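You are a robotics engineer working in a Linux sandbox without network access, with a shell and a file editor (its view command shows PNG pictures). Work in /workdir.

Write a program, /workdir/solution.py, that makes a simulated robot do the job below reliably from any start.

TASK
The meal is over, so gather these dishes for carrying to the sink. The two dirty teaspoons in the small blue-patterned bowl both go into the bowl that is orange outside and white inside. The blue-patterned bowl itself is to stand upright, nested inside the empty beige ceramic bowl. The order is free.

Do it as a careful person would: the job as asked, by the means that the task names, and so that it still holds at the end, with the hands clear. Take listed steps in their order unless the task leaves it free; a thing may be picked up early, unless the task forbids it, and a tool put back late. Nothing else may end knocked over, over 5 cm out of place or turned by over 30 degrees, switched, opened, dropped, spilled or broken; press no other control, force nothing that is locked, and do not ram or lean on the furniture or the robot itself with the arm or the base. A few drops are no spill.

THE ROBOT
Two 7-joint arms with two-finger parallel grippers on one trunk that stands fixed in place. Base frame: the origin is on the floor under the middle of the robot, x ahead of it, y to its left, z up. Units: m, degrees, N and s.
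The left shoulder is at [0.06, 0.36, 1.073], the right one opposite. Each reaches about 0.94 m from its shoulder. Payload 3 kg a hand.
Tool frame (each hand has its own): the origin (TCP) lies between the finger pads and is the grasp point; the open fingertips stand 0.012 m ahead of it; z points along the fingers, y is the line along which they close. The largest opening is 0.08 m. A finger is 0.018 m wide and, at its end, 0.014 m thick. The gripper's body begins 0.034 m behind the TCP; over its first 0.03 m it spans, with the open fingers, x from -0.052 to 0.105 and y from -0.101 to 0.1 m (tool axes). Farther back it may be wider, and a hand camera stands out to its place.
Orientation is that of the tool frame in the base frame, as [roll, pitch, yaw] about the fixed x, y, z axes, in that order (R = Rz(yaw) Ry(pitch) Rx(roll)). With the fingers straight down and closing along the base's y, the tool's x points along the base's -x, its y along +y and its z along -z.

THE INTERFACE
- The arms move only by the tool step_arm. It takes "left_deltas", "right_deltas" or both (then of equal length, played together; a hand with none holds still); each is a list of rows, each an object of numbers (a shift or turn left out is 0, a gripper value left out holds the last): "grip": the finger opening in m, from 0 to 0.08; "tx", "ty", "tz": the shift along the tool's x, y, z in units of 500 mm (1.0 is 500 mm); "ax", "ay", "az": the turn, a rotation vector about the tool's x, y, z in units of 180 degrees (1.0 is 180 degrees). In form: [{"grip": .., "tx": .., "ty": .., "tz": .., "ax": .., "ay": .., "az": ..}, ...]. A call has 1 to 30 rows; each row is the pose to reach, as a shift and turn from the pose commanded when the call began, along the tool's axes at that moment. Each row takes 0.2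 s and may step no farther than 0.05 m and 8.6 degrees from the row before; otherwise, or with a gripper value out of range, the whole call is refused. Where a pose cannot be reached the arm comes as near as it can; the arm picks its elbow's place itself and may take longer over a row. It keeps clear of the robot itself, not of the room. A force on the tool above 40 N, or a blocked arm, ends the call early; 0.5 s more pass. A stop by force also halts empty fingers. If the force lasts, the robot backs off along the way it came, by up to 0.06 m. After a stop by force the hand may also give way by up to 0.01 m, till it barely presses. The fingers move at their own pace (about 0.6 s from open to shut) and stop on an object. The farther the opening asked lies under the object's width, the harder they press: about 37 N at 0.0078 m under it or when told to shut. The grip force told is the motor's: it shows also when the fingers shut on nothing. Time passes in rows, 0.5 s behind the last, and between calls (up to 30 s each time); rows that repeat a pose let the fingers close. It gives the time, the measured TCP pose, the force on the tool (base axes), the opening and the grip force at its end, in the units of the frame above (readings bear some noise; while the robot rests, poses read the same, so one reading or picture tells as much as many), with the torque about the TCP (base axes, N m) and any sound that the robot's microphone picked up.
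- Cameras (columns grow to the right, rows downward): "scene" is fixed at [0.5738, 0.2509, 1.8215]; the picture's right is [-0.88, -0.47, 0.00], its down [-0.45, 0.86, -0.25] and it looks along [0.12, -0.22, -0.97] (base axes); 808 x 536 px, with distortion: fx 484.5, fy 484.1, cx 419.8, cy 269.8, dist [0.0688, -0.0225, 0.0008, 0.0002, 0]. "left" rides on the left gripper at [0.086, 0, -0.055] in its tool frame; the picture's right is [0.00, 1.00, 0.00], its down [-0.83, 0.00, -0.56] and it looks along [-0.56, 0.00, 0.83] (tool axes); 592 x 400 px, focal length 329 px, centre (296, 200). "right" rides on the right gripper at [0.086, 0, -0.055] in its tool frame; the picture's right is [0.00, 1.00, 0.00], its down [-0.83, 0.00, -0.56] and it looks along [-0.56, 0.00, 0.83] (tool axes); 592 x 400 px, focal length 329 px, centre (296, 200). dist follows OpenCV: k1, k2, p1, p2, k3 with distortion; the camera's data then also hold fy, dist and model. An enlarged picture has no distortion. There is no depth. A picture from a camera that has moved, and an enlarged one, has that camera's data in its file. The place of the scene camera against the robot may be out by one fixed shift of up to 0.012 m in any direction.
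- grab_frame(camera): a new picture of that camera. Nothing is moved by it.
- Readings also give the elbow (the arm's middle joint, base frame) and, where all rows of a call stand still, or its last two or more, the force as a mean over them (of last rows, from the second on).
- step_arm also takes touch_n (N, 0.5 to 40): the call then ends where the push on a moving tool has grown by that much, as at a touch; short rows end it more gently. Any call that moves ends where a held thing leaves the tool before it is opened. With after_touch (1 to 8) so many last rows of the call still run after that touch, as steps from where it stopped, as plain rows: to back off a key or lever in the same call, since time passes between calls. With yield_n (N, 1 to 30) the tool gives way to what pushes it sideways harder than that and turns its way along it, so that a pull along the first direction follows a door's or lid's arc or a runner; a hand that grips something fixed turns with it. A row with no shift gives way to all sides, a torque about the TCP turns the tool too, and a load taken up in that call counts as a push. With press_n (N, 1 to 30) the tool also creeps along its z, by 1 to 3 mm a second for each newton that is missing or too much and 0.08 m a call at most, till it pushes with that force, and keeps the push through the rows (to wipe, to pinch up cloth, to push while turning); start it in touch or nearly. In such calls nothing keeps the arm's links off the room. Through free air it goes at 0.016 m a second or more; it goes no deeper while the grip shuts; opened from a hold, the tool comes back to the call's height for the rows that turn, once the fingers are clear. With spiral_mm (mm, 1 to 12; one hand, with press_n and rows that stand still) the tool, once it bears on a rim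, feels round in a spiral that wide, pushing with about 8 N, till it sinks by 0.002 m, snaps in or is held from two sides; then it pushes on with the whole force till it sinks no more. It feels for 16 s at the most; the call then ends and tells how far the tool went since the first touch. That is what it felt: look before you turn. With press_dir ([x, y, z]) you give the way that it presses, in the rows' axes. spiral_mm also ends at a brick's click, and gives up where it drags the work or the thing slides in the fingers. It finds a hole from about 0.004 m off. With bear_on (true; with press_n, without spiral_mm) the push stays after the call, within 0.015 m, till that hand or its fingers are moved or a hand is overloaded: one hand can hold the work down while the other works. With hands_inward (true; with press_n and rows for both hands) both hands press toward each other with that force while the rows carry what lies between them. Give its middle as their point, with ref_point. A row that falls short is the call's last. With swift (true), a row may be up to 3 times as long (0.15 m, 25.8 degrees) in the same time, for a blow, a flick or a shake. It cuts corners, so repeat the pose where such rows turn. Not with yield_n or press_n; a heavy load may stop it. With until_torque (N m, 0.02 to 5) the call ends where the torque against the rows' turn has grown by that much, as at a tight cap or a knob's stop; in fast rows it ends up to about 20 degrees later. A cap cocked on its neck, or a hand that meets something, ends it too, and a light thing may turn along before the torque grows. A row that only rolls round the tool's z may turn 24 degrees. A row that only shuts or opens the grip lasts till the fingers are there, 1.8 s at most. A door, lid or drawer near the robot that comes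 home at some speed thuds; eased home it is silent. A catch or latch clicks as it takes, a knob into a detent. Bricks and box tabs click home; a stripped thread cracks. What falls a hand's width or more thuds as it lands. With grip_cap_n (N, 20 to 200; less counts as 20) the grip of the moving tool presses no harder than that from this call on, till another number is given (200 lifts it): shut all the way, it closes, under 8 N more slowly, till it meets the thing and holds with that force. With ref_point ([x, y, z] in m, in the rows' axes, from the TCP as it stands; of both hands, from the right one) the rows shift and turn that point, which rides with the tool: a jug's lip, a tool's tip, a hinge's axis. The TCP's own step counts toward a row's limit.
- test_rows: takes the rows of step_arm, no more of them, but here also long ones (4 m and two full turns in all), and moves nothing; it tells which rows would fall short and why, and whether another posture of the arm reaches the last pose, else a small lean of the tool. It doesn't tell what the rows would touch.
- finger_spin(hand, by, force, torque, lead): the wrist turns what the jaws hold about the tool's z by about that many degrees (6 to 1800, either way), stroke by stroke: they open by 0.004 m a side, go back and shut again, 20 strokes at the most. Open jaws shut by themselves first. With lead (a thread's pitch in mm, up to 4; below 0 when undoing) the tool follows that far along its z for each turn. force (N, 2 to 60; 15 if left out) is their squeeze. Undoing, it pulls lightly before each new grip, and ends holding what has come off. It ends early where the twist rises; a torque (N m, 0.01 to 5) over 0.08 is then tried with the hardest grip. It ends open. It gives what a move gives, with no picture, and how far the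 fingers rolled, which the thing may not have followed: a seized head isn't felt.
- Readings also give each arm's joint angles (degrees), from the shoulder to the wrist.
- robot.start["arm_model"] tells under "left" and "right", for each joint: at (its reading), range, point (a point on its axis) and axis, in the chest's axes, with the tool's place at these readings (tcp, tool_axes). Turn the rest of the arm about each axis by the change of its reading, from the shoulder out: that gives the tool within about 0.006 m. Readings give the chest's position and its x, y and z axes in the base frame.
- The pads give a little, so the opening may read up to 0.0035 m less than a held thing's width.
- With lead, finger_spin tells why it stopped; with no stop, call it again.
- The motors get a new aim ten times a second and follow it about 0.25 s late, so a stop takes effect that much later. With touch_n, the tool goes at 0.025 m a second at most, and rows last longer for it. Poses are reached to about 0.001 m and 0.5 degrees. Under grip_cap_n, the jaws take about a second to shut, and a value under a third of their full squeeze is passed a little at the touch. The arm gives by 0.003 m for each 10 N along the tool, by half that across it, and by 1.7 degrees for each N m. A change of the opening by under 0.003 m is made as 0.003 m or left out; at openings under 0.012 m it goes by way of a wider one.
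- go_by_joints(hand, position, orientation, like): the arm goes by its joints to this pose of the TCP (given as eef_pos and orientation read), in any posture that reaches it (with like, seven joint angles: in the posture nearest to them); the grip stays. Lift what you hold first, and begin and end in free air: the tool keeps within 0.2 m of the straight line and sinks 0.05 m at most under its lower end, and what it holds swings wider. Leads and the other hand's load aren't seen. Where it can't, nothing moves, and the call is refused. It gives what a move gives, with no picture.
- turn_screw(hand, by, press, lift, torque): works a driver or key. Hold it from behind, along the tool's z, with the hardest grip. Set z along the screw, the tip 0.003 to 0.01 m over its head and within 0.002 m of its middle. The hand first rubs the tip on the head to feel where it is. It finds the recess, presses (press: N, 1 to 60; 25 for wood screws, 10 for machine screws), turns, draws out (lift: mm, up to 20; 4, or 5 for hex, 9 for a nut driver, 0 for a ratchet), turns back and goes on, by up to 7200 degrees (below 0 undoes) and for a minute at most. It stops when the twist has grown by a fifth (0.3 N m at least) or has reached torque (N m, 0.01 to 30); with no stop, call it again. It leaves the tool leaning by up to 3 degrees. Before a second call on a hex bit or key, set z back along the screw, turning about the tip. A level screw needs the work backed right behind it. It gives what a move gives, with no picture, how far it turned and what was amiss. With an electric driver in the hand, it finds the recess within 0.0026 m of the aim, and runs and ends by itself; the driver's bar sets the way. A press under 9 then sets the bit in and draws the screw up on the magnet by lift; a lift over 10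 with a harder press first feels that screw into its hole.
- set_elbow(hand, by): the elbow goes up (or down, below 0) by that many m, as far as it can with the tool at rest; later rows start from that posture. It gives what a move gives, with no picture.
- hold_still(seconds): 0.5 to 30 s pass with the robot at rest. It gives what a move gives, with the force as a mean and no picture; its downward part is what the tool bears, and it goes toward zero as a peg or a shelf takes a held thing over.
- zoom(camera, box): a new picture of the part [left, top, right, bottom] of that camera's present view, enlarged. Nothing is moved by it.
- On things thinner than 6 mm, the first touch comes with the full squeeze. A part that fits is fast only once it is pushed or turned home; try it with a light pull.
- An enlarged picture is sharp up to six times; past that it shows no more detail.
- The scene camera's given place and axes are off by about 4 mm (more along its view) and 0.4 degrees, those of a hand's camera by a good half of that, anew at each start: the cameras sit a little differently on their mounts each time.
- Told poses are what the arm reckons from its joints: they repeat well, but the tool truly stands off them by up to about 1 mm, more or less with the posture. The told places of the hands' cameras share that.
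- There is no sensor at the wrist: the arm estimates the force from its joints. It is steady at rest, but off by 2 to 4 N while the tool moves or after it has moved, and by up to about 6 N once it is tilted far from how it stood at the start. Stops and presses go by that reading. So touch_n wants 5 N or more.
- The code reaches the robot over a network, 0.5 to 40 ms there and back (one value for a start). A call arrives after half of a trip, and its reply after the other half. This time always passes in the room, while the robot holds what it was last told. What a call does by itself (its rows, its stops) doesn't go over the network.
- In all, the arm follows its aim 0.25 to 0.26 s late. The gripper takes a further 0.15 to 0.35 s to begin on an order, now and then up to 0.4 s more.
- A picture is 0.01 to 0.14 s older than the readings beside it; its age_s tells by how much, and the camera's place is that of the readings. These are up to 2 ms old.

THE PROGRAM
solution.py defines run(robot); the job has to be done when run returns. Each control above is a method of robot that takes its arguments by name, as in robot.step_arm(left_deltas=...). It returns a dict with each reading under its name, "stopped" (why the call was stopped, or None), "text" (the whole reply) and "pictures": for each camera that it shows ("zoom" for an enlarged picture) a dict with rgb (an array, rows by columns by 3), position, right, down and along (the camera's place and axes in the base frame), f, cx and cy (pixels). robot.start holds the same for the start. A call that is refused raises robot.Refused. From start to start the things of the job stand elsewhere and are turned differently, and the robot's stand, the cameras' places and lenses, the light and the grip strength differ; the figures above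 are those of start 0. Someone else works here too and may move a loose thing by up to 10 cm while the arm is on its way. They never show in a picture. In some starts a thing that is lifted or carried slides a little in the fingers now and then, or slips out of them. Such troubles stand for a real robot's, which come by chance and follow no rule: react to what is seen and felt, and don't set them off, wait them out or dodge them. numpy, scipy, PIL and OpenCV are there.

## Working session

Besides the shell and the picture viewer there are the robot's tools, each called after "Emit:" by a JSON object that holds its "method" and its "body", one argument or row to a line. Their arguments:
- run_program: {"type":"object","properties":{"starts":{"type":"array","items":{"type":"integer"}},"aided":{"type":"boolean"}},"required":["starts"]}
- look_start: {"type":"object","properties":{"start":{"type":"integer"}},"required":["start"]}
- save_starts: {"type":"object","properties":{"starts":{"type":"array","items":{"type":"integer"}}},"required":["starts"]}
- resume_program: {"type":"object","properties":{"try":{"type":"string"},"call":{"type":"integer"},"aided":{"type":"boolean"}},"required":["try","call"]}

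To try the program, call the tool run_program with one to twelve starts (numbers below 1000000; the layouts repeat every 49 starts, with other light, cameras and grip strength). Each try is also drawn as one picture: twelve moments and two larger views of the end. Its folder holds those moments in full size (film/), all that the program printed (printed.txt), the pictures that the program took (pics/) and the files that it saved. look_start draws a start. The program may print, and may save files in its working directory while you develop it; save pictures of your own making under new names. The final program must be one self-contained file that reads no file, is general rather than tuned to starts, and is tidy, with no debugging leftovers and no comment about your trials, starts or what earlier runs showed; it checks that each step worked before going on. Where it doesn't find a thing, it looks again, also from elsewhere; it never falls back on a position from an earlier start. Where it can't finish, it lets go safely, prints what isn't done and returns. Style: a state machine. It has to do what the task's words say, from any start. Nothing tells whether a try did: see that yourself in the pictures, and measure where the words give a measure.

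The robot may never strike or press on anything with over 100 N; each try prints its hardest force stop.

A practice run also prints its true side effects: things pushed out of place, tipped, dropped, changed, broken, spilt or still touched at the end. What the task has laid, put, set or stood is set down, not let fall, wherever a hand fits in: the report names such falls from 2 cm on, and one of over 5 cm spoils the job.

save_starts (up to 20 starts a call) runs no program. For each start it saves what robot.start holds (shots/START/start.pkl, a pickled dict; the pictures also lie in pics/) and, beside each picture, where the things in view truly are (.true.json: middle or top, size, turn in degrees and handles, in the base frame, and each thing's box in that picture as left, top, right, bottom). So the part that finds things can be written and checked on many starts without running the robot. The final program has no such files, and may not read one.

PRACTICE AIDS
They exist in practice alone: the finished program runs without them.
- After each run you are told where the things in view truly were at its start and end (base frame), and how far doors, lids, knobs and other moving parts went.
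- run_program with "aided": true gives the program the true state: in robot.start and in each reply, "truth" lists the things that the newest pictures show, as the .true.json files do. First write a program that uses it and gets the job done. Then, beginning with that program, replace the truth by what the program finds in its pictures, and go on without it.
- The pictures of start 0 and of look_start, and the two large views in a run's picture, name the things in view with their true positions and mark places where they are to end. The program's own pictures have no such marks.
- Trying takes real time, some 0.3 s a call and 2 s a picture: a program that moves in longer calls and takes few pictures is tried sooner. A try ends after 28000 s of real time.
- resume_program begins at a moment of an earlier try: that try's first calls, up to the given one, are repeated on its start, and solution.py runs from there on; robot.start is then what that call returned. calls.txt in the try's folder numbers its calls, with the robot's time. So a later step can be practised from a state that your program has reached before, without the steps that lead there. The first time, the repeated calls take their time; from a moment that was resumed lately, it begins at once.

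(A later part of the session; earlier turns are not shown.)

```bash
cd /workdir && cat src/g_job.py
```

```text
# ---------------------------------------------------------------- the job

class State(Enum):
    SURVEY = auto()
    COUNT_SPOONS = auto()
    FIND_SPOON = auto()
    SEARCH_TABLE = auto()
    DRAG_SPOON = auto()
    SHIFT_BOWL = auto()
    GRIP_SPOON = auto()
    LAY_SPOON = auto()
    CHECK_NEST = auto()
    FIND_BOWL = auto()
    GRIP_BOWL = auto()
    SET_BOWL = auto()
    FINAL_CHECK = auto()
    RECOVER = auto()
    FINISH = auto()
    END = auto()


MOST_VISITS = 16  # to any one state, for the spoons and again for the bowl
NESTED_RIM = TABLE + 0.060  # the blue rim's height when that bowl stands in the beige one


class Job:
    """The state machine: each state has a method of its name that gives the next state."""

    def __init__(self, robot):
        self.robot, readings = robot, dict(robot.start)
        self.left, self.right = Arm(robot, 'left', readings), Arm(robot, 'right', readings)
        self.arm, self.watcher = self.right, self.left
        self.visits = Counter()
        self.untouched = None  # the table as the scene camera first showed it
        self.bowls = {}
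        self.bias = {}  # for each bowl: where it is, less where the watcher's camera has it
        self.hidden = set()  # the bowls that the watcher has lost sight of before
        self.doubts = 0  # how often a bowl was not where a survey had it
        self.laid, self.loose = [], []  # the spoons seen in the orange bowl, and elsewhere
        self.leads = []  # where a spoon was left lying on the table
        self.grasp = self.hold = None  # where the held thing was taken, and how a spoon sits
        self.nudged = set()  # the bowls that have been slid as far as they may be
        self.spoons_over = self.nested = False

    def run(self):
        state = State.SURVEY
        while state is not State.END:
            self.visits[state] += 1
            if self.visits[state] > MOST_VISITS:
                state = State.FINISH if self.spoons_over else State.RECOVER
                self.leave_spoons()
            try:
                state = getattr(self, state.name.lower())()
            except (Stuck, self.robot.Refused) as trouble:
                print(f'In {state.name}, {trouble}.')
                state = State.RECOVER

    def leave_spoons(self):
        """Goes on from the spoons to the bowl."""
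        if not self.spoons_over:
            self.spoons_over = True
            self.visits.clear()
        return State.CHECK_NEST

    # -- looking

    def work_with(self, arm):
        """Sends the other arm to its station, to watch."""
        self.arm, self.watcher = arm, self.left if arm is self.right else self.right
        self.watcher.travel(self.watcher.station())

    def others(self, name):
        return [bowl for bowl in self.bowls.values() if bowl.name != name]

    def way(self):
        """Places on the spoons' way from bowl to bowl."""
        return np.linspace(self.bowls['blue'].rim, self.bowls['orange'].rim, 16)

    def picture(self, source):
        return self.robot.grab_frame(camera=source)['pictures'][source]

    def watch(self, name, middle, half):
        """The watcher's picture of a place, trued by what it got wrong about a bowl near there."""
        return displaced(self.watcher.look(middle, half), self.bias.get(name, 0))

    def remember(self, bowl):
        """Keeps a bowl's measured place, and how far off the watcher's camera has it."""
        seen, match = fit_bowl([self.watcher.look(bowl.rim, 0.2)], bowl, 0.007)
        self.bowls[bowl.name], self.bias[bowl.name] = bowl, (bowl.rim - seen.rim) * (match > 0.33)

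    def has_moved(self, name):
        """Whether the watcher sees a bowl away from its place; follows it there.

        A bowl that is lost from sight calls for a new survey. If that happens again, it is
        taken to be behind the working arm.
        """
        bowl = self.bowls[name]
        camera = self.watch(name, bowl.rim, 0.2)
        if fit_bowl([camera], bowl, 0.001)[1] > 0.25:
            return False
        seen = spot_bowl(camera, bowl)
        if seen is None and name not in self.hidden:
            self.hidden.add(name)
            raise Stuck(f'the {name} bowl is out of sight')
        if seen is None or gap(seen.rim, bowl.rim) < bowl.shape.radius / 6:
            return False
        self.bowls[name] = seen
        return True

    def look_round(self, place, half):
        """Pictures of a place from three spots above it."""
        cameras, target = [], at_height(place, TABLE + 0.035)
        for pose in self.arm.views(target):
            self.arm.travel(pose)
            cameras.append(self.arm.look(target, half + 0.02))
        return cameras

    def inspect(self, name, half):
        """Measures where a bowl stands, and gives the pictures, trued by its known height."""
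        for _ in range(3):
            bowl = self.bowls[name]
            cameras = self.look_round(bowl.rim, half)
            fit, match = fit_bowl(cameras, spot_bowl(cameras[1], bowl) or bowl, 0.003, 0.003)
            standing = Bowl(name, at_height(fit.rim, TABLE + fit.shape.height))
            if match < 0.55:
                self.bowls[name] = spot_bowl(self.watcher.look(bowl.rim, 0.2), bowl) or bowl
            elif gap(fit.rim, bowl.rim) > 0.03:
                self.bowls[name] = standing
            else:
                self.remember(standing)
                return [displaced(camera, standing.rim - fit.rim) for camera in cameras]
        self.doubts += 1
        raise Stuck(f'the {name} bowl does not stand where it was seen')

    def spoons_astray(self, cameras, place):
        """The spoons near a place that belong to the job and aren't in the orange bowl.

        Until something has been gripped, both are known to be there, so fainter ones count.
        """
        spoons = find_spoons(cameras, place, 0.125, self.bowls.values(), 1 if self.grasp else 0.8)
        return [spoon for spoon in spoons
                if gap(spoon.middle, place) < 0.11 and gap(spoon.middle, self.way()).min() < STRAY
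                and not self.bowls['orange'].holds(spoon.outline)]

    def see_held_bowl(self):
        """How the blue bowl hangs in the fingers: as its wall has it, unless it is seen to lean."""
        pose, side = self.arm.pose, self.arm.side
        expected = Bowl('blue', pose.apply(np.array([0, side * 0.0565, 0.005])),
                        pose.axes @ unit([0, side * 0.29, -0.96]))
        camera = self.watch('blue', expected.rim, 0.11)
        _, plain = fit_bowl([camera], expected, 0.005, 0.004)
        leaning, match = fit_bowl([camera], expected, 0.005, 0.004, 0.2)
        if match < max(plain + 0.06, 0.35):
            return expected
        swung = turn_between(expected.opening, leaning.opening)
        return Bowl('blue', pose.place + swung @ (expected.rim - pose.place), leaning.opening)

    # -- handling

    def pinch(self, grasp, widest, name='blue'):
        """Closes in on a grasp in stages, as long as the bowl there stays put and nothing is in the
        way, and shuts the fingers. Tells whether they hold something; if not, backs away."""
        arm = self.arm
        arm.tried.append(grasp.pose)
        arm.travel(arm.above(grasp.pose))
        arm.glide(grasp.pose.backed(APPROACH), grip=grasp.opening)
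        hindered = False
        for back in (0.03, 0):
            hindered = (hindered or self.has_moved(name)
                        or arm.glide(grasp.pose.backed(back), 0.005, touch_n=9))
        if not (hindered or self.has_moved(name)):
            arm.grip(0)
            if 0.001 < arm.width < widest:
                arm.holding, self.grasp = True, grasp
                return True
            arm.grip(grasp.opening)
        arm.glide(grasp.pose.backed(APPROACH))
        return False

    def let_go(self, opening):
        self.arm.grip(opening)
        self.arm.glide(self.arm.pose.backed(RETREAT), 0.012)

    def put_back(self):
        """Lowers what is held, if it is up in the air, to where it was taken, and lets go."""
        arm, taken = self.arm, self.grasp.pose
        if arm.pose.place[2] > taken.place[2] + 0.012:
            arm.rise()
            arm.glide(arm.above(taken))
            arm.glide(taken.shifted(UP * 0.08))
            arm.glide(taken, 0.005, touch_n=6)
        self.let_go(arm.width + 0.01)

    # -- states

    def survey(self):
        """Finds the bowls from above the table, or else, or when in doubt, from the stations."""
        for arm in (self.arm, self.watcher):
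            arm.travel(arm.station())
        self.untouched = self.untouched or self.picture('scene')
        found = {}
        for source in np.roll(['scene', 'left', 'right'], self.doubts).tolist():
            found = {**find_bowls(self.picture(source)), **found}
            if len({**self.bowls, **found}) == len(SHAPES):
                break
        for name, bowl in found.items():
            if name not in self.bowls or gap(bowl.rim, self.bowls[name].rim) > 0.025:
                self.bowls[name] = bowl
        if len(self.bowls) < len(SHAPES):
            raise Stuck('a bowl is not to be seen')
        return State.CHECK_NEST if self.spoons_over else State.COUNT_SPOONS

    def count_spoons(self):
        """Looks into the orange bowl, which also checks the spoon that was laid last."""
        self.work_with(self.right)
        cameras, bowl = self.inspect('orange', 0.1), self.bowls['orange']
        spoons = find_spoons(cameras, bowl.rim, 0.1, self.bowls.values())
        self.laid = [spoon for spoon in spoons if bowl.holds(spoon.outline)]
        return self.leave_spoons() if len(self.laid) == 2 or self.spoons_over else State.FIND_SPOON

    def find_spoon(self):
        """Looks into the blue bowl and round it for the next spoon."""
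        self.work_with(self.right)
        cameras = self.inspect('blue', 0.125)
        self.loose = self.spoons_astray(cameras, self.bowls['blue'].rim)
        return State.GRIP_SPOON if self.loose else State.SEARCH_TABLE

    def search_table(self):
        """Looks for a stray spoon where it was left, where the table has changed, and along the
        spoons' way."""
        arm, way = self.arm, self.way()
        arm.travel(arm.station())
        places = changed_places(self.untouched, self.picture('scene'), way, self.bowls.values())
        places, self.leads = [*self.leads, *places, way[5], way[10]], []
        for place in places:
            if gap(place, arm.shoulder) < 0.95:
                self.loose = self.spoons_astray(self.look_round(place, 0.125), place)
                if self.loose:
                    self.visits[State.SEARCH_TABLE] = 0
                    return State.GRIP_SPOON
        return State.COUNT_SPOONS if self.visits[State.SEARCH_TABLE] < 2 else self.leave_spoons()

    def drag_spoon(self):
        """Slides a spoon that lies too near a bowl into the open, under the shut fingertips."""
        arm, spoon = self.arm, self.loose[0]
        plan = plan_dragging(arm, spoon, self.bowls.values(), self.loose[1:])
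        self.leads = [spoon.middle + (plan[1] if plan else 0)]
        if plan is None:
            return State.SHIFT_BOWL
        pose, shift = plan
        arm.tried.append(pose)
        arm.travel(arm.above(pose))
        arm.glide(pose.backed(0.05), grip=0.0)
        arm.glide(pose.shifted(UP * 0.015), 0.005, touch_n=9)
        arm.glide(pose.shifted(-UP * 0.006), 0.002, touch_n=6)
        down = (-UP @ arm.pose.axes).tolist()
        arm.glide(arm.pose.shifted(shift), 0.006, press_n=6, press_dir=down)
        arm.glide(arm.pose.backed(0.05), 0.012)
        return State.FIND_SPOON

    def shift_bowl(self):
        """Slides a bowl by its rim, away from a spoon that it hems in or into better reach."""
        arms, name = (self.left, self.right), 'blue'
        if not self.spoons_over:
            name = min(SHAPES.keys() - self.nudged,
                       key=lambda name: self.bowls[name].distance(self.loose[0].outline).min())
        self.work_with(min(arms, key=lambda arm: gap(arm.shoulder, self.bowls[name].rim)))
        self.inspect(name, 0.1)
        arm, bowl, others = self.arm, self.bowls[name], self.others(name)
        shift = plan_shift(arms, bowl, others, [spoon for spoon in self.loose if spoon.on_table])
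        if shift is None:
            raise Stuck(f'there is no better place for the {name} bowl')
        grasp = plan_bowl_grasp(arm, bowl, others, self.loose + self.laid, shift)
        if grasp is None:
            raise Stuck(f'the {name} bowl is out of reach')
        if self.pinch(grasp, 0.009, name):
            self.nudged |= {name} - {'blue'}
            for move in (UP * 0.005, shift, -UP * 0.005):
                arm.glide(arm.pose.shifted(move), 0.005, touch_n=9)
            self.bowls[name] = Bowl(name, bowl.rim + (arm.pose.place - grasp.pose.place) * FLAT)
            self.let_go(0.02)
        return State.CHECK_NEST if self.spoons_over else State.COUNT_SPOONS

    def grip_spoon(self):
        """Pinches a spoon by its handle and lifts it, or else makes room for that."""
        arm, bowls = self.arm, self.bowls.values()
        grasp = plan_spoon_grasp(arm, self.loose[0], bowls, self.loose[1:])
        if grasp is None and len(self.loose) > 1:
            self.loose.reverse()
            grasp = plan_spoon_grasp(arm, self.loose[0], bowls, self.loose[1:])
        spoon = self.loose[0]
        if grasp is None:
            return State.DRAG_SPOON if spoon.on_table else State.SHIFT_BOWL
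        tucked = any(bowl.overhangs(spoon.outline) for bowl in bowls)
        slanting = elevation_of(grasp.pose.axes[:, 2]) > -62 * DEG
        if spoon.on_table and (tucked or slanting) and self.visits[State.DRAG_SPOON] < 3:
            return State.DRAG_SPOON
        if not self.pinch(grasp, 0.016):
            return State.FIND_SPOON
        along = spoon.along @ arm.pose.axes
        reach = (arm.pose.place - spoon.middle) @ spoon.along
        self.hold = np.array([np.arctan2(-along[2], along[0]), reach, 0])
        arm.glide(arm.pose.shifted(UP * 0.05), 0.012)
        return State.LAY_SPOON

    def lay_spoon(self):
        """Shows the spoon to the watcher over the orange bowl, then lowers it in and lets go."""
        arm, bowl = self.arm, self.bowls['orange']
        handle = azimuth_of(bowl.rim - self.watcher.pose.place) - np.pi / 2
        heading = handle + np.pi * (np.cos(self.hold[0]) < 0)
        hover = Pose(bowl.rim + ray(handle) * 0.05, tool_axes(heading)).raised_to(CLEAR)
        while gap(hover.place, arm.shoulder) > 0.76:
            hover = arm.above(hover)
        arm.rise()
        sightings = []
        for pose in (hover.shifted(UP * 0.025), hover):
            arm.glide(pose)
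            sightings.append((self.watch('orange', pose.place - UP * 0.03, 0.14), arm.pose))
        if self.has_moved('orange'):
            return State.LAY_SPOON
        hold, roll, match = fit_held_spoon(sightings, self.hold, arm.width < 0.006)
        if match > 0.3:
            self.hold = hold
        opening, outline = arm.width + 0.009, held_outline(self.hold, roll)
        goal = plan_laying(arm, outline, bowl, self.bowls.values(), self.laid, opening)
        if goal is None:
            raise Stuck('there is no way to lay the spoon in the orange bowl')
        arm.glide(goal.raised_to(CLEAR))
        arm.glide(goal.shifted(UP * 0.04), 0.015)
        if self.has_moved('orange'):
            return State.LAY_SPOON
        arm.glide(goal, 0.005, touch_n=6)
        if self.has_moved('orange'):
            return State.LAY_SPOON
        self.let_go(opening)
        return State.COUNT_SPOONS

    def check_nest(self):
        """Looks whether the blue bowl's rim lies level, low and centred in the beige bowl."""
        self.work_with(self.left)
        cameras, cream = self.inspect('cream', 0.11), self.bowls['cream']
        nested = Bowl('blue', at_height(cream.rim, NESTED_RIM))
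        blue, match = fit_bowl(cameras, nested, 0.007, 0.003, 0.08)
        self.nested = (match > 0.5 and gap(blue.rim, cream.rim) < 0.016 and blue.tilt < 10 * DEG
                       and blue.rim[2] < NESTED_RIM + 0.006)
        return State.FINAL_CHECK if self.nested else State.FIND_BOWL

    def find_bowl(self):
        """Measures where the blue bowl stands, or else how it leans on the way to the beige one."""
        try:
            cameras = self.inspect('blue', 0.125)
        except Stuck:
            for place in np.linspace(self.bowls['blue'].rim, self.bowls['cream'].rim, 4):
                cameras = self.look_round(place, 0.15)
                blue, match = search_bowl(cameras, 'blue', place)
                if match > 0.6 and blue.tilt < 68 * DEG:
                    self.remember(blue)
                    break
            else:
                raise
        self.loose = self.spoons_astray(cameras, self.bowls['blue'].rim)
        return State.GRIP_BOWL

    def grip_bowl(self):
        """Pinches the blue bowl's rim and lifts it."""
        arm = self.arm
        grasp = plan_bowl_grasp(arm, self.bowls['blue'], self.others('blue'), self.loose)
        if grasp is None:
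            return State.SHIFT_BOWL
        if not self.pinch(grasp, 0.009):
            return State.FIND_BOWL
        arm.glide(arm.pose.shifted(UP * 0.07), 0.012)
        return State.SET_BOWL

    def set_bowl(self):
        """Carries the blue bowl to the beige one and lowers it in till it stands."""
        arm, rim = self.arm, at_height(self.bowls['cream'].rim, NESTED_RIM)
        for _ in range(2):
            goal = plan_setting(arm, self.see_held_bowl(), rim, [self.bowls['orange']])
            if goal is None:
                raise Stuck('there is no way to set the blue bowl down')
            arm.glide(goal.shifted(UP * 0.064), 0.018)
            if self.has_moved('cream'):
                return State.SET_BOWL
        arm.glide(goal.shifted(UP * 0.02), 0.005, touch_n=6)
        if self.has_moved('cream'):
            arm.glide(goal.shifted(UP * 0.064), 0.018)
            return State.SET_BOWL
        arm.glide(goal.shifted(-UP * 0.006), 0.004, touch_n=6)
        arm.holding = False
        arm.glide(arm.pose.shifted(unit((rim - arm.pose.place) * FLAT) * 0.002), grip=0.013)
        self.let_go(0.013)
        self.bowls['blue'] = Bowl('blue', rim)
        return State.CHECK_NEST

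    def final_check(self):
        """With both hands clear, looks whether the two filled bowls stand as they were checked."""
        self.work_with(self.right)
        self.arm.travel(self.arm.station())
        if self.has_moved('orange'):
            return State.COUNT_SPOONS
        self.work_with(self.left)
        return State.CHECK_NEST if self.has_moved('cream') else State.FINISH

    def recover(self):
        """Empties the hand after a trouble, to start again from what is there now."""
        if self.arm.holding:
            self.put_back()
        return State.SURVEY

    def finish(self):
        """Lets go of anything held, clears the hands away and tells what isn't done."""
        try:
            if self.arm.holding:
                self.put_back()
            for arm in (self.arm, self.watcher):
                arm.travel(arm.station())
        except (Stuck, self.robot.Refused) as trouble:
            print(f'Not done: the hands are not cleared away, as {trouble}.')
        if len(self.laid) < 2:
            print(f'Not done: {len(self.laid)} of the 2 teaspoons seen in the orange bowl.')
        if not self.nested:
            print('Not done: the blue bowl is not seen nested in the beige bowl.')
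        if len(self.laid) == 2 and self.nested:
            print('Done: both teaspoons are in the orange bowl and the blue bowl is nested.')
        return State.END


def run(robot):
    Job(robot).run()
```

```bash
cd /workdir && cat src/e_arm.py src/f_plan.py
```

```text
# ---------------------------------------------------------------- arms

class Stuck(Exception):
    """The step in hand can't go on."""


class Arm:
    """One arm with its gripper and its camera. `readings` is shared with the other arm."""

    def __init__(self, robot, hand, readings):
        self.robot, self.hand, self.readings = robot, hand, readings
        self.side = 1 if hand == 'left' else -1
        model, chest = robot.start['arm_model'][hand], np.array(readings['chest position'])
        self.at, self.limits = np.radians(model['at']), np.radians(model['range']) + [0.08, -0.08]
        self.points, self.joint_axes = chest + model['point'], unit(model['axis'])
        self.shoulder, self.first = self.points[0], self.pose
        self.limits[[3, 5], 0] = 41 * DEG, 5 * DEG  # keeps elbow and wrist from straightening
        self.camera = robot.start['pictures'][hand]
        self.mount = self.first.local(self.camera['position'])
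        self.holding = False
        self.tried = []  # the poses of earlier grasps; a second go at a thing keeps off them

    @property
    def pose(self):
        angles = self.readings[f'{self.hand}_orientation']
        return Pose(np.array(self.readings[f'{self.hand}_eef_pos']),
                    Rotation.from_euler('xyz', angles, degrees=True).as_matrix())

    @property
    def width(self):
        return self.readings[f'{self.hand}_gripper_width']

    def bearing(self, place):
        return azimuth_of(place - self.shoulder)

    def roll(self, place, heading):
        """About how the last joint stands for a heading, wrapped into that joint's range."""
        angle = self.side * (heading - np.pi - self.bearing(place))
        return (angle + 225 * DEG) % (2 * np.pi) - 225 * DEG

    def forward(self, joints):
        """The tool's pose at these joint angles, and its Jacobian."""
        frame, points, axes = Pose(np.zeros(3), np.eye(3)), [], []
        turns = turn(self.joint_axes * (joints - self.at)[:, None])
        for point, axis, rotation in zip(self.points, self.joint_axes, turns):
            points.append(frame.apply(point))
            axes.append(frame.axes @ axis)
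            frame = Pose(frame.apply(point - rotation @ point), frame.axes @ rotation)
        tool = Pose(frame.apply(self.first.place), frame.axes @ self.first.axes)
        return tool, np.hstack([np.cross(axes, tool.place - points), axes]).T

    def posture(self, pose):
        """Joint angles that reach a pose with the elbow straight up, or None."""
        roll = self.roll(pose.place, heading_and_lean(pose.axes)[0])
        joints = np.array([-self.side * self.bearing(pose.place), 0.3, 0, 1.6, 0, 1.1, roll])
        for _ in range(16):
            tool, jacobian = self.forward(joints)
            twist = Rotation.from_matrix(pose.axes @ tool.axes.T).as_rotvec()
            error = np.r_[pose.place - tool.place, twist]
            if norm(error) < 0.0005:
                return joints
            jacobian[:, 2] = 0
            step = jacobian.T @ np.linalg.solve(jacobian @ jacobian.T + 1e-4 * np.eye(6), error)
            joints = np.clip(joints + step / max(1, norm(step) / 0.6), *self.limits.T)
        return None

    def strain(self, *poses):
        """A cost for straightening elbow or wrist in any of the poses; infinite out of reach."""
        worst = 0.0
        for pose in poses:
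            joints = self.posture(pose)
            if joints is None:
                return np.inf
            worst = max(worst, (46 - joints[3] / DEG) / 5, (24 - joints[5] / DEG) / 4)
        return worst

    def note(self, reply):
        """Takes in a call's readings, and checks that a held thing is still there."""
        self.readings.update(reply)
        if self.holding and (self.width < 0.0008 or 'left the tool' in (reply['stopped'] or '')):
            self.holding = False
            raise Stuck('the held thing slipped out of the fingers')

    def is_at(self, pose, near=0.004):
        here = self.pose
        return norm(here.place - pose.place) < near and angle_between(here, pose) < 10 * near

    def travel(self, pose):
        """Takes the empty hand by its joints to a pose well above the dishes."""
        if self.is_at(pose):
            return
        joints = self.posture(pose)
        if joints is None:
            raise Stuck(f'the {self.hand} hand has no posture for its next place')
        self.rise()
        angles = Rotation.from_matrix(pose.axes).as_euler('xyz', degrees=True)
        self.note(self.robot.go_by_joints(hand=self.hand, position=pose.place.tolist(),
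                                          orientation=angles.tolist(),
                                          like=np.degrees(joints).tolist()))
        if not self.is_at(pose):
            self.glide(pose)

    def rise(self):
        """Takes the hand straight up, clear of the dishes."""
        if self.pose.place[2] < CLEAR - 0.01:
            self.glide(self.above(self.pose))

    def above(self, pose):
        """A pose lifted clear of the dishes, and drawn in a little."""
        return pose.shifted(-0.02 * ray(self.bearing(pose.place))).raised_to(CLEAR)

    def path(self, goal, step):
        """Poses on the straight way to the goal, turning the way that the last joint can."""
        start, ends = self.pose, []
        for pose in (start, goal):
            heading, lean = heading_and_lean(pose.axes)
            heading = np.pi + self.bearing(pose.place) + self.side * self.roll(pose.place, heading)
            ends.append(np.r_[pose.place, heading, lean])
        change = ends[1] - ends[0]
        count = int(max(norm(change[:3]) / step, norm(change[3:]) / (6.5 * DEG))) + 1
        way = np.linspace(*ends, count + 1)[1:]
        return [Pose(values[:3], tool_axes(values[3], values[4:])) for values in way]

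    def glide(self, goal, step=0.025, grip=None, **options):
        """Moves in a straight line; tells whether a touch that was asked for ended the move."""
        poses = self.path(goal, step)
        while poses:
            start, rows = self.pose, []
            part, poses = poses[:22], poses[22:]
            for pose in part:
                twist = Rotation.from_matrix(start.axes.T @ pose.axes).as_rotvec()
                values = np.r_[start.local(pose.place) / 0.5, twist / np.pi].tolist()
                rows.append(dict(zip(('tx', 'ty', 'tz', 'ax', 'ay', 'az'), values)))
                if grip is not None:
                    rows[-1]['grip'] = grip
            self.note(self.robot.step_arm(**{f'{self.hand}_deltas': rows}, **options))
            if self.readings['stopped'] and 'touch_n' in options:
                return True
            if not self.is_at(part[-1], 0.016 if 'press_n' in options else 0.008):
                raise Stuck(f'the {self.hand} hand was held up on its way')
        return False

    def grip(self, width):
        self.holding = False
        self.note(self.robot.step_arm(**{f'{self.hand}_deltas': [{'grip': float(width)}]}))

    def views(self, target):
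        """Three poses for seeing a target in depth, from as near above it as the arm gets."""
        bearing, height = self.bearing(target), 0.28
        offsets = [(-0.035, 0.06, 0), (0.045, 0, 0), (-0.035, -0.06, 0)] @ turn(-UP * bearing)
        for back, swing in product(np.arange(0, 0.3, 0.02), (self.side * np.pi / 2, 0, np.pi)):
            poses, facing = [], ray(bearing + swing)
            for offset in offsets:
                eye = target + UP * height + offset - ray(bearing) * back
                lean = 28 * DEG + 0.6 * np.arctan(max((target - eye) @ facing, -0.02) / height)
                axes = tool_axes(bearing + swing, facing * lean)
                poses.append(Pose(eye - axes @ self.mount, axes))
            if self.strain(*poses) < np.inf:
                return poses
        raise Stuck(f'the {self.hand} hand gets no view of its work')

    def station(self):
        """Where the hand waits: off the scene camera's view, looking across the table."""
        heading = -self.side * 52 * DEG
        axes = tool_axes(heading + np.pi, ray(heading) * 20 * DEG)
        return Pose(np.array([0.38, self.side * 0.31, 1.27]) - axes @ self.mount, axes)

    def look(self, middle, half):
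        """A close-up of a place from the hand's camera."""
        change = self.pose.axes @ self.first.axes.T
        camera = {key: change @ self.camera[key] for key in ('right', 'down', 'along')}
        camera = dict(self.camera, position=self.pose.apply(self.mount), **camera)
        return close_up(self.robot, self.hand, camera, middle, half)


def close_up(robot, name, camera, middle, half):
    """A new picture from a camera, enlarged to show `half` to all sides of a place."""
    height, width = camera['rgb'].shape[:2]
    along, across = camera['down'] * half, camera['right'] * half
    u, v = project(camera, middle + np.array([along, -along, across, -across]))
    box = np.clip([u.min(), v.min(), u.max(), v.max()], 0, [width, height] * 2).astype(int)
    if min(box[2:] - box[:2]) < 40 or box[2] - box[0] > 0.8 * width:
        return robot.grab_frame(camera=name)['pictures'][name]
    return robot.zoom(camera=name, box=box.tolist())['pictures']['zoom']


# ---------------------------------------------------------------- planning

def shell(low, high):
    """Points about a centimetre apart on the faces of a box."""
    points = grid(*(np.linspace(a, b, round((b - a) / 0.011) + 1) for a, b in zip(low, high)))
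    return points[((points == low) | (points == high)).any(1)]


# The gripper's body, and its camera's bracket, in the tool's frame.
BODY = np.vstack([shell((-0.035, -0.102, -0.11), (0.035, 0.102, -0.034)),
                  shell((-0.052, -0.03, -0.11), (0.105, 0.03, -0.034))])


def finger_points(opening):
    ys = opening / 2 + np.array([0, 0.007, 0.014])
    return grid([-0.009, 0, 0.009], np.r_[ys, -ys], np.linspace(-0.03, 0.012, 8))


def clearance(points, bowls, spoons=()):
    """The least distance from any of the points to any of the dishes, where it is small."""
    def near(place):
        return points[norm(points - place) < 0.11]

    distances = [bowl.distance(near(bowl.rim)) for bowl in bowls]
    distances += [norm(near(spoon.middle)[:, None] - spoon.outline[::2]) for spoon in spoons]
    return min([1.0] + [distance.min(initial=1) for distance in distances])


def crowding(pose, opening, bowls, spoons=(), gripped=()):
    """A cost for how near an open hand comes to things; infinite where it would hit them."""
    body, fingers = pose.apply(BODY), pose.apply(finger_points(opening))
    body_room = min(clearance(body, [*bowls, *gripped], spoons), body[:, 2].min() - TABLE)
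    finger_room = clearance(fingers, bowls, spoons)
    if body_room < 0.007 or finger_room < 0.0025:
        return np.inf
    return max(0.015 - body_room, 0) / 0.002 + (max(0.008 - finger_room, 0) / 0.0015) ** 2


def cheapest(options, extra_cost):
    """The option of least total cost among (cost, option) pairs, or None; extra costs are slow."""
    best, least = None, np.inf
    for cost, option in sorted(options, key=lambda pair: pair[0]):
        if cost >= least:
            break
        total = cost + extra_cost(option)
        if total < least:
            best, least = option, total
    return best


Grasp = namedtuple('Grasp', 'pose opening')
APPROACH = 0.065  # a grasp is closed in on from this far back along the fingers
RETREAT = 0.06  # and the opened hand draws back this far


def grasp_cost(arm, grasp, bowls, spoons, gripped=()):
    """What a grasp costs in nearness to other things, in reach, and in likeness to tried ones."""
    pose, cost = grasp.pose, 0.0
    for back in (0, 0.02):
        if cost < np.inf:
            cost = max(cost, crowding(pose.backed(back), grasp.opening, bowls, spoons, gripped))
    if cost < np.inf:
        cost += arm.strain(pose, pose.backed(APPROACH), arm.above(pose))
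    for tried in arm.tried:
        unlike = norm(pose.place - tried.place) / 0.008 + angle_between(pose, tried) / (20 * DEG)
        cost += 20 * np.exp(-unlike ** 2)
    return cost


def plan_spoon_grasp(arm, spoon, bowls, others):
    """A pinch across the handle that the arm reaches without touching anything else, or None.

    A spoon on the table may be pinched askew, where it has room to swing into line. The head
    should dip below the fingers, above all on the camera's side, for it to go into a bowl first.
    """
    options, level = [], ray(spoon.pose[3] + np.pi / 2)
    for reach, skew in product((0.045, 0.054, 0.061, 0.034, 0.02, 0.005), (0, 16, -16, 32, -32)):
        place = at_height(spoon.at(reach), TABLE + 0.004) if spoon.on_table else spoon.at(reach)
        swing = turn(UP * skew * DEG)
        swung = place + (spoon.outline - place) @ swing.T
        if skew and not (spoon.on_table and all(bowl.room_to(swung) > 0 for bowl in bowls)):
            continue
        for flip, roll, pitch, opening in product((0, 1), range(-36, 37, 4), range(-36, 37, 12),
                                                  (0.036,) if skew else (0.036, 0.024)):
            axes = swing @ turn(spoon.along * roll * DEG) @ turn(level * pitch * DEG)
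            pose = Pose(place, axes @ tool_axes(spoon.pose[3] + flip * np.pi))
            raised = max(TABLE + 0.001 - pose.apply(finger_points(opening))[:, 2].min(), 0)
            dip = np.arcsin(-spoon.along @ pose.axes[:, 2]) / DEG
            cost = ((roll / 10) ** 2 + (pitch / 15) ** 2 + (skew / 11) ** 2 + 4 * flip
                    + abs(reach - 0.045) / 0.004 + (0.036 - opening) / 0.004 + raised / 0.0006
                    + max(-6 - dip, 0) / 4)
            if raised < 0.013 and (dip > 18 or not flip):
                options.append((cost, Grasp(pose.shifted(UP * raised), opening)))
    return cheapest(options, lambda grasp: grasp_cost(arm, grasp, bowls, others))


def plan_dragging(arm, spoon, bowls, others):
    """A pose with the shut fingertips on a spoon that lies on the table, and a shift that slides
    it into the open between the bowls; or None."""
    rims = np.array([bowl.rim for bowl in bowls])
    near = np.minimum(rims.min(0) - [0.02, 0.05, 1], spoon.middle)
    far, shifts = np.maximum(rims.max(0) + [0.05, 0.05, 1], spoon.middle), []
    for direction, distance in product(CIRCLE[::4], (0.04, 0.07, 0.1, 0.14)):
        shift = direction * distance
        way = spoon.outline + np.linspace(0.15, 1, 7)[:, None, None] * shift
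        end = spoon.middle + shift
        if (all(bowl.room_to(way) > 0.002 and not bowl.overhangs(way[-1]) for bowl in bowls)
                and (near < end).all() and (end < far).all()):
            room = min(gap(spoon.at(0.045) + shift, bowl.rim) - bowl.shape.radius for bowl in bowls)
            stretch = max(gap(end, arm.shoulder) - 0.74, 0)
            shifts.append((distance / 0.04 + (stretch - min(room, 0.115)) / 0.004, shift))
    options = []
    for (cost, shift), reach, heading, lean in product(
            sorted(shifts, key=lambda pair: pair[0])[:8], (0.005, -0.018, 0.035, 0.06, -0.048),
            range(0, 360, 20), (0, 15, -15, 28, 40)):
        axes = tool_axes(heading * DEG, ray(heading * DEG) * lean * DEG)
        tips = finger_points(0) @ axes.T
        lowest = tips[tips[:, 2] < tips[:, 2].min() + 0.001].mean(0)
        aim = at_height(spoon.at(reach), TABLE + 0.007) - 0.004 * unit(shift)
        cost += abs(reach - 0.005) / 0.01 + abs(lean) / 5
        cost += (reach < -0.025) * (30 if spoon.face_down else 8)
        options.append((cost, (Pose(aim - lowest, axes), shift)))

    def extra_cost(option):
        pose, shift = option
        cost = 0.0
        for share in (0, 1, 0.5):
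            if cost < np.inf:
                touch = Grasp(pose.shifted(share * shift), 0)
                cost = max(cost, grasp_cost(arm, touch, bowls, others))
        return cost
    return cheapest(options, extra_cost)


def plan_laying(arm, outline, bowl, bowls, lying, opening):
    """A pose that puts one end of a held spoon (its outline in the tool's frame) on the bowl's
    floor, the head if possible, beside any spoon that lies there; or None."""
    ends = outline[0], outline[len(outline) // 2]
    options, heading = [], heading_and_lean(arm.pose.axes)[0]
    for flip, swing, rise, roll in product(
            (0, 1), range(-180, 180, 20), (38, 32, 44, 22, 54), (0, 15, -15, 28, -28)):
        axes = tool_axes(heading + swing * DEG)
        span = axes @ (ends[1 - flip] - ends[flip])
        along, level = ray(azimuth_of(span), rise * DEG), ray(azimuth_of(span) + np.pi / 2)
        axes = turn(along * roll * DEG) @ turn_between(unit(span), along) @ axes
        awkward = max(np.arccos(-axes[2, 2]) / DEG - 45, 0) / 6 + 8 * flip
        for lane, spare in product((0.017, -0.017), (0, 0.008, 0.016, 0.028)):
            place = bowl.rim - unit(along * FLAT) * 0.042 + level * lane - axes @ ends[flip]
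            place[2] = TABLE + 0.009 + spare - (outline @ axes[2]).min()
            cost = abs(swing) / 40 + abs(rise - 38) / 4 + abs(roll) / 5 + spare / 0.001 + awkward
            if bowl.outside_by(place + outline @ axes.T).max(initial=-1) < -0.002:
                options.append((cost, Pose(place, axes)))

    def extra_cost(pose):
        cost, corners = crowding(pose, opening, bowls, lying), pose.apply(outline)
        for spoon in lying:
            cost += max(0.003 - gap(corners[:, None], spoon.outline).min(), 0) / 0.001
            cost += max(0.036 - gap(corners[HEAD].mean(0), spoon.at(-0.048)), 0) / 0.0015
        if cost < np.inf:
            cost += arm.strain(pose, pose.raised_to(CLEAR), pose.backed(RETREAT))
        return cost
    return cheapest(options, extra_cost)


def plan_bowl_grasp(arm, bowl, others, spoons, shift=np.zeros(3)):
    """A pinch on the rim, along the wall, that the arm reaches without touching anything else,
    also after a shift; or None.

    At the end of its reach the hand stays short of the rim, opens wider and draws the bowl in.
    """
    options, tipped, radius = [], turn_between(UP, bowl.opening), bowl.shape.radii[0] - 0.003
    for swing, lean, (short, opening) in product(
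            range(-180, 180, 15), (16, 20, 24, 28, 32, 10),
            ((0, 0.035), (0, 0.02), (0, 0.012), (0.008, 0.045), (0.016, 0.058), (0.025, 0.07))):
        inward = arm.bearing(bowl.rim) + swing * DEG
        axes = tipped @ tool_axes(inward + arm.side * np.pi / 2, ray(inward) * lean * DEG)
        place = bowl.rim - tipped @ (ray(inward) * (radius + short) + UP * 0.011)
        cost = ((swing / 30) ** 2 + ((lean - 16) / 5) ** 2 + abs(opening - 0.035) / 0.003
                + short / 0.002 - (place[2] - bowl.rim[2]) / 0.004)
        options.append((cost, Grasp(Pose(place, axes), opening)))

    def extra_cost(grasp):
        shifted = Grasp(grasp.pose.shifted(shift), grasp.opening)
        return max(grasp_cost(arm, grasp, others, spoons, [bowl]),
                   grasp_cost(arm, shifted, others, [s for s in spoons if s.on_table]))
    return cheapest(options, extra_cost)


def plan_setting(arm, held, rim, others):
    """A pose that stands a held bowl upright with its rim's middle just beyond a place, which
    leaves room for the outer finger; or None."""
    upright, middle = turn_between(held.opening, UP) @ arm.pose.axes, arm.pose.local(held.rim)
    options = []
    for swing, lean in product(range(-180, 180, 10), (0, 6, 12)):
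        axes = turn(UP * swing * DEG) @ upright
        inward = unit(axes @ middle * FLAT)
        axes = turn(np.cross(inward, UP) * lean * DEG) @ axes
        options.append((abs(swing) / 30 + lean, Pose(rim + inward * 0.004 - axes @ middle, axes)))

    def extra_cost(pose):
        cost = arm.strain(pose, pose.shifted(UP * 0.07))
        return cost if cost == np.inf else cost + crowding(pose, 0.013, others)
    return cheapest(options, extra_cost)


def plan_shift(arms, bowl, others, spoons):
    """A short way over free table that gives a bowl more room, or None.

    The blue bowl is also brought within reach of both arms. Any other stays near its place.
    """
    options, free = [], bowl.name == 'blue'
    front = min(other.rim[0] for other in (bowl, *others))

    def room(place):
        return min([gap(place, other.rim) - other.shape.radius for other in others]
                   + [gap(place, spoon.outline).min() for spoon in spoons]) - bowl.shape.radius

    for direction, distance in product(CIRCLE[::4], (0.05, 0.08, 0.11) if free else (0.035,)):
        way = bowl.rim + np.linspace(0.3, 1, 6)[:, None] * direction * distance
        rooms = [room(place) for place in way]
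        if min(rooms) > min(room(bowl.rim), 0.02) and way[-1, 0] > front - 0.001:
            farthest = max(gap(way[-1], arm.shoulder) for arm in arms) * free
            cost = max(farthest, 0.8) + 0.1 * distance - 0.2 * min(rooms[-1], 0.1)
            options.append((cost + max(0.025 - rooms[-1], 0), direction * distance))
    return cheapest(options, lambda shift: 0)
```

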